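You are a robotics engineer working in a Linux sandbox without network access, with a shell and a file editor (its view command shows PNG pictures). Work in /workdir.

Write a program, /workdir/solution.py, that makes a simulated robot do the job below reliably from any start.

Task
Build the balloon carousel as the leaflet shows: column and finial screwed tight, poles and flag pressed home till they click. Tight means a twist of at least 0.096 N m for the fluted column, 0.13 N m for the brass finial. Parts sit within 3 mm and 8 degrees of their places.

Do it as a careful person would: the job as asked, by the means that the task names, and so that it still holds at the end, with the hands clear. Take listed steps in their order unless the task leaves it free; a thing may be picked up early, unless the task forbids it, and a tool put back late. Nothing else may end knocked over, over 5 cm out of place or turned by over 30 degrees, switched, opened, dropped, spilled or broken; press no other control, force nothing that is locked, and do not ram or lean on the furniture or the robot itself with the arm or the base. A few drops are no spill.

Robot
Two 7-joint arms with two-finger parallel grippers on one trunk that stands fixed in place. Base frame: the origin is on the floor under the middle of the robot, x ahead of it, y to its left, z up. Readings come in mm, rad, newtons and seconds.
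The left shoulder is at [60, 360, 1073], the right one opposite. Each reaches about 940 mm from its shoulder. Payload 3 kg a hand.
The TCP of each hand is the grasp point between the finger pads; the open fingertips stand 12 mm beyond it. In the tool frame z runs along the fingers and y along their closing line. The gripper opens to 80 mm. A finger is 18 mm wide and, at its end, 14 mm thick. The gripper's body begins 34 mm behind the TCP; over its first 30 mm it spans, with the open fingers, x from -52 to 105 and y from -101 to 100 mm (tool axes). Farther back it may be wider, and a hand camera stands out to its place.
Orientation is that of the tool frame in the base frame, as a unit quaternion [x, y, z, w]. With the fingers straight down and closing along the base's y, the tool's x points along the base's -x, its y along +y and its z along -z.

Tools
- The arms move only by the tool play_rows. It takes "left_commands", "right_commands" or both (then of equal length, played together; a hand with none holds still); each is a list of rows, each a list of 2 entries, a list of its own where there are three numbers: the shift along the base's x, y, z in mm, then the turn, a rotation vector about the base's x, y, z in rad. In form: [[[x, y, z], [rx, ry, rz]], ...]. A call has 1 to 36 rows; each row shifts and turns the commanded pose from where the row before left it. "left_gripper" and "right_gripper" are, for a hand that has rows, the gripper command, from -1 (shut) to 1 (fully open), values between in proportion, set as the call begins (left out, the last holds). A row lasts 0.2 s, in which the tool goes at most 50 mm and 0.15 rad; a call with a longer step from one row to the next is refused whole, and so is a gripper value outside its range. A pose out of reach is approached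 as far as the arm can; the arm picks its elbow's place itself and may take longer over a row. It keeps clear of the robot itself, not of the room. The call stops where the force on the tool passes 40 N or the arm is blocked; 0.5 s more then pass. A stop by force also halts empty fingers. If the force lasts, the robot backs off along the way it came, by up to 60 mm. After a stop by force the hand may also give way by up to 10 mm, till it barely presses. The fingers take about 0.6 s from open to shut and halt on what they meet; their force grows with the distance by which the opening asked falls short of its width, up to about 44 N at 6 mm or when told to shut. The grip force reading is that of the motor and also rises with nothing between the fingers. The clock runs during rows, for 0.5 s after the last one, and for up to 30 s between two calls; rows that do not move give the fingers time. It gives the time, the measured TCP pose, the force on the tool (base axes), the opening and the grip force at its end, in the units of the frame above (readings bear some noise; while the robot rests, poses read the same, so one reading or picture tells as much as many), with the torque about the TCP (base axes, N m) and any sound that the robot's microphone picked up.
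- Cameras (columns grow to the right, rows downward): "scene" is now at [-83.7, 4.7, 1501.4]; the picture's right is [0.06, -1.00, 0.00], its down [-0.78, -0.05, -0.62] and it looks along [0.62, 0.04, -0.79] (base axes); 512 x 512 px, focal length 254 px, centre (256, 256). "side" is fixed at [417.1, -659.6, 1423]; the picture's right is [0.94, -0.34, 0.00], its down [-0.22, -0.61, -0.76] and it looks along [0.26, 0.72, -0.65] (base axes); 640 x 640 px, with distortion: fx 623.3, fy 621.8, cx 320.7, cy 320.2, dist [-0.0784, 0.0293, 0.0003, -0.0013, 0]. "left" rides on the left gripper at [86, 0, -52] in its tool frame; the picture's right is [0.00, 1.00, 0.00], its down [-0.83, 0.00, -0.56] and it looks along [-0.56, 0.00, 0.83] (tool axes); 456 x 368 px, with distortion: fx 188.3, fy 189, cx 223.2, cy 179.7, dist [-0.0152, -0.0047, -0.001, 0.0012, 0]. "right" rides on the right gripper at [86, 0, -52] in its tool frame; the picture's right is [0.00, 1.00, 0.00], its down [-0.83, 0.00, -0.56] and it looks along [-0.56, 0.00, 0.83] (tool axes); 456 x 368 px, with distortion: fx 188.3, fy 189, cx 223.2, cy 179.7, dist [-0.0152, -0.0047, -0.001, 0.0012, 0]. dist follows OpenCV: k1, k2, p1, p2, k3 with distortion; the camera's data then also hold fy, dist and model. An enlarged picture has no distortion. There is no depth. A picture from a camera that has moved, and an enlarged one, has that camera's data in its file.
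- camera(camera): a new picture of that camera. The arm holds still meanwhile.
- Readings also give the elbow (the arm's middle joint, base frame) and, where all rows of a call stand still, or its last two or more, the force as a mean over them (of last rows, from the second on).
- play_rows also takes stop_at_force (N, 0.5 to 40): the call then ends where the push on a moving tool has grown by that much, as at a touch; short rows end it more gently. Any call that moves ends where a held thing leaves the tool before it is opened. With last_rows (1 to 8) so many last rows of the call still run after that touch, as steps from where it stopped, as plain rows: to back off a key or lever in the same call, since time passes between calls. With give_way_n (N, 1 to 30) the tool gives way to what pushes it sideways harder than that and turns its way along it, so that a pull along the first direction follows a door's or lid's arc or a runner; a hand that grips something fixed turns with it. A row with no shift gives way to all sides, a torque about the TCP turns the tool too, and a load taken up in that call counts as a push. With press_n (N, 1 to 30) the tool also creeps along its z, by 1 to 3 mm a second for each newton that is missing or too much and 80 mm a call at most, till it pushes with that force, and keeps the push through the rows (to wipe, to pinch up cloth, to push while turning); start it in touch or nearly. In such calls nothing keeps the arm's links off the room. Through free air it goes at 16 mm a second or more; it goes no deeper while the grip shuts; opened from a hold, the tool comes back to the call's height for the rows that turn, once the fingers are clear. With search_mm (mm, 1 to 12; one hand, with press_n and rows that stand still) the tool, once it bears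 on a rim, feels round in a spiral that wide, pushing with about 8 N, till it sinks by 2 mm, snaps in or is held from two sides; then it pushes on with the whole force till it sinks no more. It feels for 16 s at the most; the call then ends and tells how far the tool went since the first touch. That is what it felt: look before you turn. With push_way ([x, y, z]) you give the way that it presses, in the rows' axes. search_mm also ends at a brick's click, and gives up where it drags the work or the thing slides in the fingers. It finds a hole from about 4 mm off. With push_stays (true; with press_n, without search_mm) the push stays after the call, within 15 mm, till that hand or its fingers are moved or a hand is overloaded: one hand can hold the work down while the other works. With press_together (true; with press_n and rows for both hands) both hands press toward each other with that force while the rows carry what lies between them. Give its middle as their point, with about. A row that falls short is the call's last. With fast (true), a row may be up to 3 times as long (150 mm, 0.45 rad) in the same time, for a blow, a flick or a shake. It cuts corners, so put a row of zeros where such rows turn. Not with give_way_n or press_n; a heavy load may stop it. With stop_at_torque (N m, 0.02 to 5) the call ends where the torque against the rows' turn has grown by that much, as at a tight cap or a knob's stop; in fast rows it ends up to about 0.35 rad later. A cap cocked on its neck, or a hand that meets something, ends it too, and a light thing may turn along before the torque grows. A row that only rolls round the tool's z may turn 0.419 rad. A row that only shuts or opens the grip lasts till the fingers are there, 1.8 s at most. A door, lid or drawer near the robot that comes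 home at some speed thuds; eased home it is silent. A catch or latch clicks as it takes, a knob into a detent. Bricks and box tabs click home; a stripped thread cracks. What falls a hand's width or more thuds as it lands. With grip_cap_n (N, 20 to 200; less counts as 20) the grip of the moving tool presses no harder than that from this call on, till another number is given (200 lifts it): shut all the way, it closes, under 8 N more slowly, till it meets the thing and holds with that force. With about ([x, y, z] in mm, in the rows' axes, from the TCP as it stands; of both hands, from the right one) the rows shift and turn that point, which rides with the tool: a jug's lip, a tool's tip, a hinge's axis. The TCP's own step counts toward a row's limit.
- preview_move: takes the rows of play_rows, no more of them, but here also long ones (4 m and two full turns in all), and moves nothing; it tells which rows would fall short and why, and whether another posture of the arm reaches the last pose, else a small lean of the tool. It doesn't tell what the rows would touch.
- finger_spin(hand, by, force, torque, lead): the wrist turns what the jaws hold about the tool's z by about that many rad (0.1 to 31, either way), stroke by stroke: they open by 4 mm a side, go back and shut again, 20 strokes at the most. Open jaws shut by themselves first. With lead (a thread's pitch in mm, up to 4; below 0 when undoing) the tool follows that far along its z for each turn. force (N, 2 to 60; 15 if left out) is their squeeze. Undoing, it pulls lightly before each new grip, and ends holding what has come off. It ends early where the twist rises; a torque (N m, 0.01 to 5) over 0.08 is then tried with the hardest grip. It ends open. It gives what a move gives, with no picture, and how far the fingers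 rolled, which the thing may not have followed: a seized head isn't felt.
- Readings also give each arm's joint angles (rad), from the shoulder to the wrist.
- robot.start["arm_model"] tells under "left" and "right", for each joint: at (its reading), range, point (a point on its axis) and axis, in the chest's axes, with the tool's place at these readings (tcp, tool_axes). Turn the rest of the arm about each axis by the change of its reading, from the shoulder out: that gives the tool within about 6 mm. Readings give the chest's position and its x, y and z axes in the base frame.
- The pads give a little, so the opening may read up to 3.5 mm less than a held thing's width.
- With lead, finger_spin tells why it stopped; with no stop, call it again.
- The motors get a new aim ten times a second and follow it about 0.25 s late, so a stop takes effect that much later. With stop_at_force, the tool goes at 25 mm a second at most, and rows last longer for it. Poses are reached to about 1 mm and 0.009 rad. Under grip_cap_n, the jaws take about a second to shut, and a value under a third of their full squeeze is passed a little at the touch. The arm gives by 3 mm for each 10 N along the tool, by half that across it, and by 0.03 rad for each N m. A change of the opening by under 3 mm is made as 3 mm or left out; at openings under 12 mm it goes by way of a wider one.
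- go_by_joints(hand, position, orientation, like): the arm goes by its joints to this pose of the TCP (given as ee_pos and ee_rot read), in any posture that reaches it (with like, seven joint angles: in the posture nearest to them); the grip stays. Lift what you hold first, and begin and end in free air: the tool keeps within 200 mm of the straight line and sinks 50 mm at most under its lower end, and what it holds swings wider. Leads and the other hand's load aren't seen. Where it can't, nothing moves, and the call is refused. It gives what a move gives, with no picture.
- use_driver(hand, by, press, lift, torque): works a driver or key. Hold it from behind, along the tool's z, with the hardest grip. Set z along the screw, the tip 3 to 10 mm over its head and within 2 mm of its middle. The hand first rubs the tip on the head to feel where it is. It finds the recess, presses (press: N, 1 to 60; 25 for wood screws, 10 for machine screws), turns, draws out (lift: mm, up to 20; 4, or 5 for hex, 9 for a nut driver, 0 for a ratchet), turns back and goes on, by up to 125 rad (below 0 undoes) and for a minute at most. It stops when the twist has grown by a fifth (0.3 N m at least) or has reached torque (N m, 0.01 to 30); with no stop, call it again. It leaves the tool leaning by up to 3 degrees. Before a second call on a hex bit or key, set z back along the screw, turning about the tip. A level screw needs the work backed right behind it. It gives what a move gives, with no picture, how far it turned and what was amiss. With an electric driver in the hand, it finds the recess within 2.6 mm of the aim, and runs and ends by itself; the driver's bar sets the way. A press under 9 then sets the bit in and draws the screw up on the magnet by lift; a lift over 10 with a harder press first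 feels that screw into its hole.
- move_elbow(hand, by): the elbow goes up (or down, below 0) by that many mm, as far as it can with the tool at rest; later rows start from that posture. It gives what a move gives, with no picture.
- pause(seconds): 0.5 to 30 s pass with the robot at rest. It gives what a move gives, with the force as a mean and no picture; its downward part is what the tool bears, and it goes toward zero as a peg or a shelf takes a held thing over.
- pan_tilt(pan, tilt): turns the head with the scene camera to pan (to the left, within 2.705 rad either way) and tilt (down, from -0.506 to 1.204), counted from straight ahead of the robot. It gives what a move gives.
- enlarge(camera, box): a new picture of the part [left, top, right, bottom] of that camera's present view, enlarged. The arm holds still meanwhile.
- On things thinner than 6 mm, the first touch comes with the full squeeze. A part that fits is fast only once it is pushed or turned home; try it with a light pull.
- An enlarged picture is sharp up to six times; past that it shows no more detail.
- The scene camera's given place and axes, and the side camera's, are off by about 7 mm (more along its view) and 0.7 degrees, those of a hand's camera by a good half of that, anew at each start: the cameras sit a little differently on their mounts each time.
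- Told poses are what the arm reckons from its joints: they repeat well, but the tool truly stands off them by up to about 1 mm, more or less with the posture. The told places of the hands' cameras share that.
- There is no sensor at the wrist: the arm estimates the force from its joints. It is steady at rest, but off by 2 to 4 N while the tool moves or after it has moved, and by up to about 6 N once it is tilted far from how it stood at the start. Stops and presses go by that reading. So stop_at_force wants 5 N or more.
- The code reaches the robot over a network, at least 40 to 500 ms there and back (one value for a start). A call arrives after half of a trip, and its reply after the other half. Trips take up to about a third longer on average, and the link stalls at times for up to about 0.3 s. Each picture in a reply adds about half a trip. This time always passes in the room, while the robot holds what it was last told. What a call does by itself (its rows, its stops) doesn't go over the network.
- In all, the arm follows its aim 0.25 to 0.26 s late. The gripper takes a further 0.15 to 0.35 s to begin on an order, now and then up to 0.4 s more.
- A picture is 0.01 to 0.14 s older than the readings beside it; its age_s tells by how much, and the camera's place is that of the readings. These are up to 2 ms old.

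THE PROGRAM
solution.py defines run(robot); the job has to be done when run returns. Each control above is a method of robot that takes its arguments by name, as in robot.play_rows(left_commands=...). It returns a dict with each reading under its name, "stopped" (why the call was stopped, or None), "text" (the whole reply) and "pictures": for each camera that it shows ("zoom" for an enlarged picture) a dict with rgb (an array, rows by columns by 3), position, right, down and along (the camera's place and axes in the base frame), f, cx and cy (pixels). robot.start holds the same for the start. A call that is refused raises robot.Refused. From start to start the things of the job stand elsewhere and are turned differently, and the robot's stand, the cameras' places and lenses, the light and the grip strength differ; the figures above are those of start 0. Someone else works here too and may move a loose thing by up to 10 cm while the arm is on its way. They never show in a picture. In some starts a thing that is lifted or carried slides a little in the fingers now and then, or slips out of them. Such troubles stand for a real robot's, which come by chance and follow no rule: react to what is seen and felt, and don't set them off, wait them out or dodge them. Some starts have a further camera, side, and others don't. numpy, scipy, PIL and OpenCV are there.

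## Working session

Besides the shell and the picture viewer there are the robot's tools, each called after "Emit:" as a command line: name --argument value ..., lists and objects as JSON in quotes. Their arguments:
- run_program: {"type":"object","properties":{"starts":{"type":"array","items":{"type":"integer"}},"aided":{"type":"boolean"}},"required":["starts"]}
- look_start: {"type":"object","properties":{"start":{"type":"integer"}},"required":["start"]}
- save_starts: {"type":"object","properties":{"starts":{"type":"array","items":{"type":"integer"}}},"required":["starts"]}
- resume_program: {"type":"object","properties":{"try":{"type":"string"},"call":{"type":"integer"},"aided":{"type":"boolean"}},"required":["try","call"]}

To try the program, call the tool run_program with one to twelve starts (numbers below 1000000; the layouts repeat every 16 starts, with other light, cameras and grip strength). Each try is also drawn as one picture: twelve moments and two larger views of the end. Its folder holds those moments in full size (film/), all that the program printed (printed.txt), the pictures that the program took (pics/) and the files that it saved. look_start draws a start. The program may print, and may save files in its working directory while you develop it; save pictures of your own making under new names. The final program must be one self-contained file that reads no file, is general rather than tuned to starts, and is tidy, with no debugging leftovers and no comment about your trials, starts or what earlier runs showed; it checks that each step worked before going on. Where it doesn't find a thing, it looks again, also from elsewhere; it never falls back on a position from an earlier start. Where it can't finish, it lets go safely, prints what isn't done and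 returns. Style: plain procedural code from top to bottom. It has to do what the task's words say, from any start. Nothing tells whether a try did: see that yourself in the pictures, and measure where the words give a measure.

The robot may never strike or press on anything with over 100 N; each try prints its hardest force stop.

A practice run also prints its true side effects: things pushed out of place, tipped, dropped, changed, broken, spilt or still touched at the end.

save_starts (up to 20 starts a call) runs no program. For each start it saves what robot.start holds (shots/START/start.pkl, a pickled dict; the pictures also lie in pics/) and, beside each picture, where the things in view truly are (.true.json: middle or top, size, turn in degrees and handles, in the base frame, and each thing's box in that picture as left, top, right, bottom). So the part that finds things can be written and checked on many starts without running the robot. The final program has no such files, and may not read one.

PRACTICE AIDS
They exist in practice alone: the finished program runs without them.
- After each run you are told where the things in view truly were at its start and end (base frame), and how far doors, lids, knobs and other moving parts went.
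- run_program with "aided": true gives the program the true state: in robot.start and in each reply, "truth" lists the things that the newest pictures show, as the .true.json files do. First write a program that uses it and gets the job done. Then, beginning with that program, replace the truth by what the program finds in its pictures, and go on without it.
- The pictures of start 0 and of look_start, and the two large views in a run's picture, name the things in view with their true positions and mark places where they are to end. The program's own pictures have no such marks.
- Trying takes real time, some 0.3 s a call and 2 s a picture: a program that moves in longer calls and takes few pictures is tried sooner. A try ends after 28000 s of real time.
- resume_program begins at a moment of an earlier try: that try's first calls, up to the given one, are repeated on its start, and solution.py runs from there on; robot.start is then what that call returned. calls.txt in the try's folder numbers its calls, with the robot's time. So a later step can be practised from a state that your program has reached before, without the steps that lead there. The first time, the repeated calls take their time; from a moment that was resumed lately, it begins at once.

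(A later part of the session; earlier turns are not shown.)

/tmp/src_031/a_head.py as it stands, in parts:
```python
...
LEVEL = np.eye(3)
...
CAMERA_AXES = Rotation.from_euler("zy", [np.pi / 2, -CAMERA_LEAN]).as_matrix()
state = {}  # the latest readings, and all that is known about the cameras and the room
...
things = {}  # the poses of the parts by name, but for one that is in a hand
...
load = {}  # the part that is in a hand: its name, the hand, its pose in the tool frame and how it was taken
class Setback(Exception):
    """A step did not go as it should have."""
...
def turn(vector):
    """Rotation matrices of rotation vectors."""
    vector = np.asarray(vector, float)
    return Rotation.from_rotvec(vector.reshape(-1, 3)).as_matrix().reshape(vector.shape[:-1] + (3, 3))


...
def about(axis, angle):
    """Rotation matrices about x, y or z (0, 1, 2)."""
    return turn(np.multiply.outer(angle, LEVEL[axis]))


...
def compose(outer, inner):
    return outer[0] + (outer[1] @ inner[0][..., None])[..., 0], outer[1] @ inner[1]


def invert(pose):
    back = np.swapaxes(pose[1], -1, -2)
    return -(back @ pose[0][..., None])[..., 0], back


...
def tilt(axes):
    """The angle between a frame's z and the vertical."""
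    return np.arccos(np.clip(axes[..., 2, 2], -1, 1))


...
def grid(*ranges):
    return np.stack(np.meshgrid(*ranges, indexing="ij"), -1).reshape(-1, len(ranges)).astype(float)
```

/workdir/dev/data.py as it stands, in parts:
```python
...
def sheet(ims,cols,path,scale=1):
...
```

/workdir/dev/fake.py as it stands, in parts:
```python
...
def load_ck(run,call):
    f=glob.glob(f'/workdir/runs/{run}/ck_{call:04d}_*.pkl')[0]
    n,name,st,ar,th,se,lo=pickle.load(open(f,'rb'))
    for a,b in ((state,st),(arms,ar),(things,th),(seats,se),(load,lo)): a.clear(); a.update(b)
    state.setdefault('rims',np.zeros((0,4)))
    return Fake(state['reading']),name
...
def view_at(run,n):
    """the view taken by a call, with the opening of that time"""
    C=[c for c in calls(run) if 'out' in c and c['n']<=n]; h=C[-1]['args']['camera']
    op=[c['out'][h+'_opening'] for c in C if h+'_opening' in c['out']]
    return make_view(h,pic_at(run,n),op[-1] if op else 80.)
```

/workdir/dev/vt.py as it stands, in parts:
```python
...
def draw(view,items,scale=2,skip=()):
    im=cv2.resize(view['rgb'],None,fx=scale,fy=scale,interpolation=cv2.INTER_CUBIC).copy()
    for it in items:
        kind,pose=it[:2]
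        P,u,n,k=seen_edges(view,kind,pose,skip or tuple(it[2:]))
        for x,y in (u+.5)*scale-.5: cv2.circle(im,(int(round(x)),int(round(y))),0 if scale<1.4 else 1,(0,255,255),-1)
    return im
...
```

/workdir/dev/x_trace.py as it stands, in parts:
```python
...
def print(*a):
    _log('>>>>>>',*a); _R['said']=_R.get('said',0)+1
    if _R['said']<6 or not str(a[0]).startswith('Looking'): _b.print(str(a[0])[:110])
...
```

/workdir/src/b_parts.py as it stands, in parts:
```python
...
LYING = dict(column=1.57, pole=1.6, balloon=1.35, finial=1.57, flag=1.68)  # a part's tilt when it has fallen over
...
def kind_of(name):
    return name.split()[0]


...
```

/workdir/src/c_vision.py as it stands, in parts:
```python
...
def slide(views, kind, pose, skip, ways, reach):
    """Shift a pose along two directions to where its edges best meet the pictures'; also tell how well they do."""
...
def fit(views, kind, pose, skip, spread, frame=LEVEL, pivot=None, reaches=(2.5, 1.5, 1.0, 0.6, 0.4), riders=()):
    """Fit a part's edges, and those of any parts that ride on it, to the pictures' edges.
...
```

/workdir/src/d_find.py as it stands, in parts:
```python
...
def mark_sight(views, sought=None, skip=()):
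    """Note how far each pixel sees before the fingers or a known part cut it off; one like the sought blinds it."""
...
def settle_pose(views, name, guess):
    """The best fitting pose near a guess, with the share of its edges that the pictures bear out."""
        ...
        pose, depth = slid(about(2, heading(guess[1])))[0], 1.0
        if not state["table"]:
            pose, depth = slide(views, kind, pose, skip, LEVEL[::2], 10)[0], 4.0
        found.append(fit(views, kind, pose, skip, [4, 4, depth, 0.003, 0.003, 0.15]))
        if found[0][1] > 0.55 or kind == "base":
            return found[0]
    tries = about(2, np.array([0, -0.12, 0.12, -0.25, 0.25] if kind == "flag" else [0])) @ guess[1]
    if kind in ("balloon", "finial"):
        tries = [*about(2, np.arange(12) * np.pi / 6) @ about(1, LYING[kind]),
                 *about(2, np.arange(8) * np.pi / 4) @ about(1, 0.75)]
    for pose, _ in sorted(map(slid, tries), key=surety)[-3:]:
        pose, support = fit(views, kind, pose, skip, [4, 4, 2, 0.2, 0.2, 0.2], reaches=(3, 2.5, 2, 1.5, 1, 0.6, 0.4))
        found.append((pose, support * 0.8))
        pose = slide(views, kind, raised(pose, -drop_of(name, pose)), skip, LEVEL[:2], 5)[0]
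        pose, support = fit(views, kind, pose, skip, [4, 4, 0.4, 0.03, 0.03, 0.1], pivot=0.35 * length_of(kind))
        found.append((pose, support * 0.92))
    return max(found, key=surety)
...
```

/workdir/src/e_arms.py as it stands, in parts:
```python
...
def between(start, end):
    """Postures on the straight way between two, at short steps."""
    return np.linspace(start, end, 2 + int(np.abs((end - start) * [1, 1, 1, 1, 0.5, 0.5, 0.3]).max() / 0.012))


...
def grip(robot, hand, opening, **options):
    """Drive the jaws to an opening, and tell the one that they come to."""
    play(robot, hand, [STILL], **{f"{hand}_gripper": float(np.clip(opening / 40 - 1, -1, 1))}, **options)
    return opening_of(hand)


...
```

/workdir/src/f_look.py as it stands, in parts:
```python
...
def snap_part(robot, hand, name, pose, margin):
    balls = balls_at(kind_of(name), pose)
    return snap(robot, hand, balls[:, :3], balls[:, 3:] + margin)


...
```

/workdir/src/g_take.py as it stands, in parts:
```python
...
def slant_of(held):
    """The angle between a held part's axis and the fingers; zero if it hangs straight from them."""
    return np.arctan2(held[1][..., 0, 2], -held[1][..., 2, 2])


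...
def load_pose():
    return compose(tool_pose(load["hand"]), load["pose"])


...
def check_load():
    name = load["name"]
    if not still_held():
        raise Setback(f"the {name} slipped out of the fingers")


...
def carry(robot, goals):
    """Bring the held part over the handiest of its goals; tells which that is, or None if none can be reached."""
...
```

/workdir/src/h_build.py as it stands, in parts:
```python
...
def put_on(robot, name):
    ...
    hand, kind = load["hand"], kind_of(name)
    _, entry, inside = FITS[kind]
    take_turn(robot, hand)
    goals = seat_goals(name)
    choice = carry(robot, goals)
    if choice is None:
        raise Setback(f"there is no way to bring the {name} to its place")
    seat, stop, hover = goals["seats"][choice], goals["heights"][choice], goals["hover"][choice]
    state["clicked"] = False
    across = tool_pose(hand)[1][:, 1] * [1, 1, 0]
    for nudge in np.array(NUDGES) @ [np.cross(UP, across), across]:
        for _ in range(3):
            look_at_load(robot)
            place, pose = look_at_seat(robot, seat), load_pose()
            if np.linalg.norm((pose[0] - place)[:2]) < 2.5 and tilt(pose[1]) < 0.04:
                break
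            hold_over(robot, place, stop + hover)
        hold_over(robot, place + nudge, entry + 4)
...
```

```bash
cd /workdir; python3 - <<'EOF'
import sys
sys.path.insert(0,'/workdir/dev'); from ed import Ed
with Ed('src/g_take.py') as e:
    e.between("def fit_load(view, swung):","def carry(robot, goals):",'''def hangs_straight():
    return abs(slant_of(load["pose"])) < 0.03


def fit_load(view, swung):
    """The pose at which a view best shows the held part, which may have slid or swung; and how sure that is."""
    name, kind, frame = load["name"], kind_of(load["name"]), view["tool"][1]
    reach, swings = (25, np.arange(-4, 5) * 0.08) if swung else (10, [0])
    skews, give = (swings, 0.1) if kind == "balloon" else ([0], 0.03)  # only a round thing sits askew between the pads
    if hangs_straight() and not swung:
        ways, spread = frame.T[1:] * [[0.15], [1]], [0.4, 0.5, 3, 0.02, 0.03, 0.05]
    else:
        ways, spread = (frame @ CAMERA_AXES).T[:2] * [[0.3], [0.6]], [2, 0.5, 2, give, 0.1, give]
    turns = turn(grid(swings, skews) @ [LEVEL[1], np.cross(LEVEL[1], load["pose"][1][:, 2])])
    poses = [compose(view["tool"], compose((np.zeros(3), axes), load["pose"])) for axes in turns]
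    moved = sorted((slide([view], kind, pose, [name], ways, reach) for pose in poses), key=surety)[-3:]
    found = [fit([view], kind, pose, [name], spread, frame, load["height"], (3, 2.5, 2, 1.5, 1, 0.6, 0.4))
             for pose in (poses[len(poses) // 2], *(pose for pose, _ in moved))]
    return max((found[0][0], found[0][1] + 0.02), *found[1:], key=surety)


def look_at_load(robot):
    """Measure how the part sits in the fingers."""
    for margin, enough in ((10, 0.48), (25, 0.33)):
        check_load()
        view = snap_part(robot, load["hand"], load["name"], load_pose(), margin)
        pose, sure = fit_load(view, False)
        if sure < 0.66 or not hangs_straight():
            pose, sure = max((pose, sure + 0.08), fit_load(view, True), key=surety)
        if sure > enough:
            load["pose"] = compose(invert(view["tool"]), pose)
            return
        grip(robot, load["hand"], 0)
    check_load()
    raise Setback(f"the {load['name']} does not sit well in the fingers")


''')
EOF
cat > /tmp/h.py <<'EOF'
exec(open('/workdir/dev/fake.py').read())
def sh(p): return f"{p[0].round(1)} z{p[1][:,2].round(2)} t{np.degrees(tilt(p[1])):.1f}"
run='032_start86'; ims=[]
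load_ck(run,377); name=load['name']; p0=load['pose']
for n in (382,386):
    v=view_at(run,n)
    for sw in (False,True):
        t=time.time(); p,s=fit_load(v,sw); print(n,sw,sh(p),round(s,2),round(time.time()-t,1)); ims.append(draw(v,[('balloon',p,name)],1))
v=view_at(run,371); things[name]=load['origin']; print(sh(things[name])); ims.append(draw(v,[('balloon',things[name],name)],1))
mark_sight([v],name); p,s=settle_pose([v],name,things[name]); print(sh(p),s); ims.append(draw(v,[('balloon',p,name)],1))
sheet(ims,3,'/tmp/v.png')
EOF
python3 /tmp/h.py
```

```text
382 False [626.7  81.8 888.3] z[-0.11 -0.2   0.97] t13.1 0.9 0.1
382 True [626.8  81.8 888.3] z[-0.11 -0.2   0.97] t13.2 0.91 1.4
386 False [624.4  84.5 888.7] z[-0.07 -0.24  0.97] t14.6 0.92 0.1
386 True [624.4  84.5 888.7] z[-0.07 -0.24  0.97] t14.6 0.92 1.3
[ 559.3 -191.4  725.2] z[ 0.39 -0.86  0.32] t71.3
[ 559.2 -191.5  725.2] z[ 0.39 -0.86  0.32] t71.2 0.540398425802292
```

View /tmp/v.png

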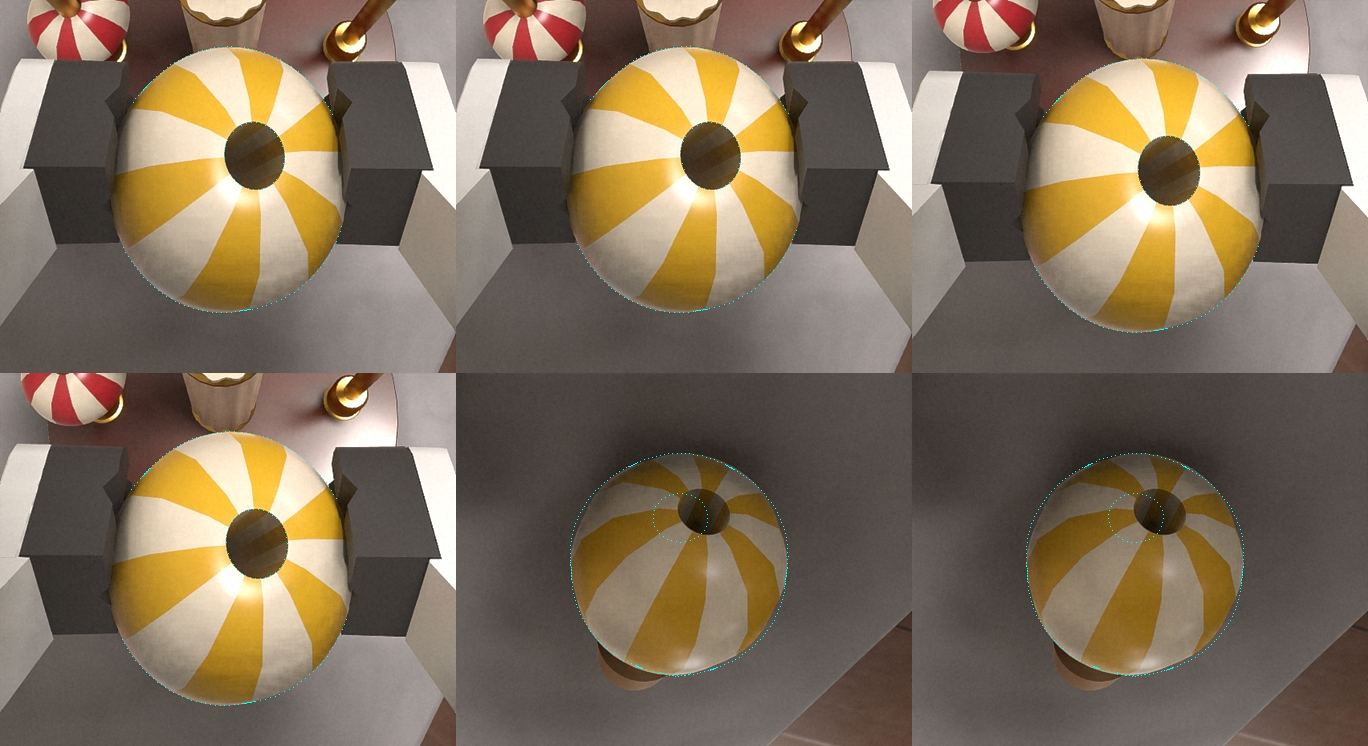

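```bash
cd /workdir; python3 - <<'EOF'
import sys
sys.path.insert(0,'/workdir/dev'); from ed import Ed
with Ed('src/d_find.py') as e:
    e.rep("tries = [*about(2, np.arange(12) * np.pi / 6) @ about(1, LYING[kind]),","tries = [*about(2, np.arange(30) * np.pi / 15) @ about(1, LYING[kind]),")
with Ed('src/h_build.py') as e:
    e.rep("""    state["clicked"] = False
    across =""","""    state["clicked"], inside = False, min(inside, stop + 10)
    across =""")
EOF
python3 /tmp/h.py | tail -1; grep -n "passed its limit\|Looking again" runs/032_start81/trace.txt | cut -c1-150; n=$(grep -n "passed its limit" runs/032_start81/trace.txt | head -1 | cut -d: -f1); sed -n "$((n-22)),$((n+12))p" runs/032_start81/trace.txt | cut -c1-200
```

```text
[ 565.8 -186.7  726.8] z[ 0.19 -0.95  0.23] t76.6 0.8018413326146603
79:            *** 132 play_rows ['stopped in row 1 (left hand): the force on the tool passed its limit at 40 N (the readings']
219:>>>>>> Looking again: stopped in row 5 (right hand): the held thing left the tool; the commanded pose is now the measured one.
   182  103   lower left 17.79 6  -> 4.89 z [667.8   2.6 883.7] F [0.6, -0.4, 2.0] op 5.0 clicked False
   182  104    fit_load {..} False  -> (<[668.5   3.4 768.4] h56 t0.3>,0.76) 
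   182  104   look_at_load   -> None <[ -1.9  -0.3 115.6] h20 t178.8><[667.9   2.4 768. ] h56 t0.3>
   185  106  put_on column  -> None 
   185  107     base_turn [1] 0.60  -> 0.02 
   185  107     fit [1] base <[668.    3.1 722.2] h131 t0.0> [1] [6] riders=[0] -> (<[667.9   3.1 722.4] h131 t0.0>,0.86) 
   185  107    look_at_base left  -> True <[667.9   3.1 722.4] h131 t0.0>
   185  108    fit [1] column <[668.6   2.9 768.1] h57 t0.0> [1] [6] pivot=0 -> (<[668.4   3.  770.3] h57 t0.8>,0.77) 
   185  108   gauge left column  -> True 
   185  108  inspect left column  -> None <[ 0.   0.  47.9] h-75 t0.0>
   189  111     base_turn [1] 0.60  -> 0.00 
   189  111     fit [1] base <[667.9   3.1 722.2] h131 t0.0> [1] [6] riders=[0] -> (<[668.    3.1 722.5] h131 t0.0>,0.85) 
   189  111    look_at_base left  -> True <[668.    3.1 722.5] h131 t0.0>
   189  112    fit [1] column <[668.2   3.3 767.4] h57 t0.0> [1] [6] pivot=0 -> (<[667.9   3.3 768.8] h57 t0.3>,0.76) 
   189  112   gauge left column  -> True 
   189  113    fit [1] column <[667.6   4.4 768.8] h57 t0.0> [1] [6] reaches=(1.50,1,0.60,0.40) -> (<[667.4   4.8 768.9] h57 t0.0>,0.65) 
   189  113   look_at_tip left column  -> [667.99   3.11 907.82] 
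   199  118   lower left 58  -> -0.80 z [667.4   3.  875. ] F [-0.3, 0.4, 1.7] op 38.1 clicked False
   200  119  come_down_on column swing=-1.44 -> left 
            *** 120 finger_spin ['266.1', 'fingers rolled: 13.003']
            *** 126 finger_spin ['298.6', 'fingers rolled: 5.445', 'stopped: the twist at the wrist rose to the torque asked for']
   305  131  run_down left column  -> None 
            *** 132 play_rows ['stopped in row 1 (left hand): the force on the tool passed its limit at 40 N (the readings']
   328  149  tighten left column  -> 0.26 
   331  152     base_turn [1] 0.60  -> -0.04 
   331  152     fit [1] base <[668.3   3.8 722.2] h131 t0.0> [1] [6] riders=[0] -> (<[668.3   4.1 722.4] h130 t0.0>,0.85) 
   331  152     fit [1] base <[668.3   3.8 722.2] h129 t0.0> [1] [6] riders=[0] -> (<[668.3   4.1 722.4] h130 t0.0>,0.85) 
   331  152    look_at_base left  -> True <[668.3   4.1 722.4] h130 t0.0>
   331  153    fit [1] column <[668.7   3.9 764.6] h56 t0.0> [1] [6] pivot=0 -> (<[668.5   4.2 764.9] h56 t0.3>,0.74) 
   331  153   gauge left column  -> True 
   331  153  inspect left column  -> None <[ 0.   0.  42.5] h-75 t0.0>
   331  153 fit_part column  -> None 
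   344  160   locate [1] pole 1  -> 2.34 <[ 679.9 -163.7  726.5] h-102 t0.0>
   352  165   lower right 44.56  -> 0.66 z [ 680.1 -163.8  837.2] F [0.8, -0.2, 0.0] op 19.3 clicked False
   354  166  pick_up pole 1 {..}  -> True right w 5.3 slant 0 <[  0.    0.  110.8] h-63 t180.0>
```

```bash
cd /workdir; grep -n -B7 "Looking again" runs/032_start84/trace.txt | cut -c1-200; grep -n -B9 "Looking again" runs/032_start85/trace.txt | cut -c1-200
```

```text
235-   507  309   gauge right balloon blue  -> True 
236-   507  309  inspect right balloon blue  -> None <[-46.    0.   61.3] h-30 t0.0>
237-   507  309 fit_part balloon blue  -> None 
238-   518  315   locate [1] balloon yellow  -> 1.59 <[ 551.2 -266.9  720.6] h-43 t0.0>
239-   527  321   lower right 48.19  -> 12.29 z [ 551.2 -266.2  767.9] F [-0.3, 1.9, 1.5] op 43.8 clicked False
240-   527  321  pick_up balloon yellow {..}  -> ! {}
241-   527  321 fit_part balloon yellow  -> ! 
242:>>>>>> Looking again: the fingers met something over the balloon yellow.
--
263-      finial <[620.   78.5 719.9] h84 t0.0>
264-      flag <[856.2 327.3 729.1] h101 t103.3>
265-      levels [719.6, 719.1] wall 488 offs [array([-5.8,  0. ,  2.7, -3.7, -0. , -9.5]), array([ 1.3, -3.9, -5.7,  9.8,  1.1,  1.7])]
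266-   580  358   locate [1] balloon yellow  -> 1.89 <[ 550.3 -265.3  719.9] h104 t0.0>
267-   586  361   lower right 47.90  -> 13.30 z [ 551.3 -265.9  768.2] F [0.0, 0.9, 2.0] op 44.0 clicked False
268-   586  361  pick_up balloon yellow {..}  -> ! {}
269-   586  361 fit_part balloon yellow  -> ! 
270:>>>>>> Looking again: the fingers met something over the balloon yellow.
248-   633  350   locate [2] balloon green  -> 2.58 <[ 829.8 -219.   724.9] h-0 t75.7>
249-   633  350  look_closely balloon green  -> None 
250-   633  350  pick_up balloon green {..}  -> False {}
251-   643  355    locate [1] balloon green  -> 0.90 <[ 829.7 -219.4  725.5] h0 t75.5>
252-   652  358    lower right 53.10  -> 4.40 z [ 863.2 -219.6  734.7] F [1.0, 0.4, 0.8] op 42.9 clicked False
253-   654  360   pick_up balloon green {..} arr(8,)  -> True right w 27.8 slant 98 <[-35.1   0.1  -3.5] h-180 t81.7>
254-            *** 361 play_rows ['stopped in row 5 (right hand): the held thing left the tool; the commanded pose is now the']
255-   656  361  shift_aside balloon green  -> ! 
256-   656  361 fit_part balloon green  -> ! 
257:>>>>>> Looking again: stopped in row 5 (right hand): the held thing left the tool; the commanded pose is now the measured one.
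--
374-  1127  553 fit_part finial  -> None 
375-  1135  558   locate [2] flag  -> 1.38 <[864.7 270.2 729.6] h82 t100.1>
376-  1135  558  look_closely flag  -> None 
377-  1135  558  pick_up flag {..}  -> False {}
378-  1140  561     search [1] flag arr(9261, 3)  -> (<[867.  265.2 727.4] h-54 t87.8>,0.36) 
379-  1140  561    locate [1] flag  -> ! <[864.7 270.2 729.6] h82 t100.1>
380-  1140  561   pick_up flag {..} [-0.8 -0.4  0.   0.4  0.8]  -> ! {}
381-  1140  561  shift_aside flag  -> ! 
382-  1140  561 fit_part flag  -> ! 
383:>>>>>> Looking again: the flag is not where it was.
--
402-      levels [720.9, 718.6] wall 492 offs [array([-1.4,  2.2,  4.5,  3.5,  1.2, -4.1]), array([ 2.6,  1.5,  7.8,  6.6, -2.6, -1.9])]
403-  1189  599   locate [2] flag  -> 1.75 <[864.7 270.2 729.6] h82 t100.0>
404-  1189  599  look_closely flag  -> None 
405-  1189  599  pick_up flag {..}  -> False {}
406-  1193  602     search [1] flag arr(9261, 3)  -> (<[870.2 267.8 728.2] h-57 t92.2>,0.36) 
407-  1193  602    locate [1] flag  -> ! <[864.7 270.2 729.6] h82 t100.0>
408-  1193  602   pick_up flag {..} [-0.8 -0.4  0.   0.4  0.8]  -> ! {}
409-  1193  602  shift_aside flag  -> ! 
410-  1193  602 fit_part flag  -> ! 
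411:>>>>>> Looking again: the flag is not where it was.
```

```bash
cd /workdir; ls; ls src dev; wc -l src/*.py; ls -d runs/* tries/* 2>/dev/null | tail -20
```

```text
dev
pics
runs
shots
solution.py
src
start0
dev:
build.py
cal1.py
calls.py
data.py
ed.py
fake.py
kin0.py
lg.sh
lib0.py
lint.py
mont.py
shape_init.py
t_boards.py
t_bundle.py
t_cal.py
t_close.py
t_crop.py
t_find.py
t_head.py
t_map.py
t_mc.py
t_over.py
t_plan.py
t_room.py
t_shape.py
t_shapefit.py
t_survey.py
vt.py
x_cal.py
x_close.py
x_probe.py
x_push.py
x_resume.py
x_trace.py

src:
a_head.py
b_parts.py
c_vision.py
d_find.py
e_arms.py
f_look.py
g_take.py
h_build.py
i_finish.py
   102 src/a_head.py
   133 src/b_parts.py
   311 src/c_vision.py
   345 src/d_find.py
   328 src/e_arms.py
   177 src/f_look.py
   368 src/g_take.py
   274 src/h_build.py
   192 src/i_finish.py
  2230 total
runs/028_start75
runs/028_start80
runs/028_start83
runs/029_start1
runs/029_start11
runs/029_start6
runs/030_start75
runs/031_start75
runs/032_start76
runs/032_start77
runs/032_start78
runs/032_start79
runs/032_start81
runs/032_start82
runs/032_start84
runs/032_start85
runs/032_start86
runs/032_start87
runs/032_start88
runs/032_start91
```

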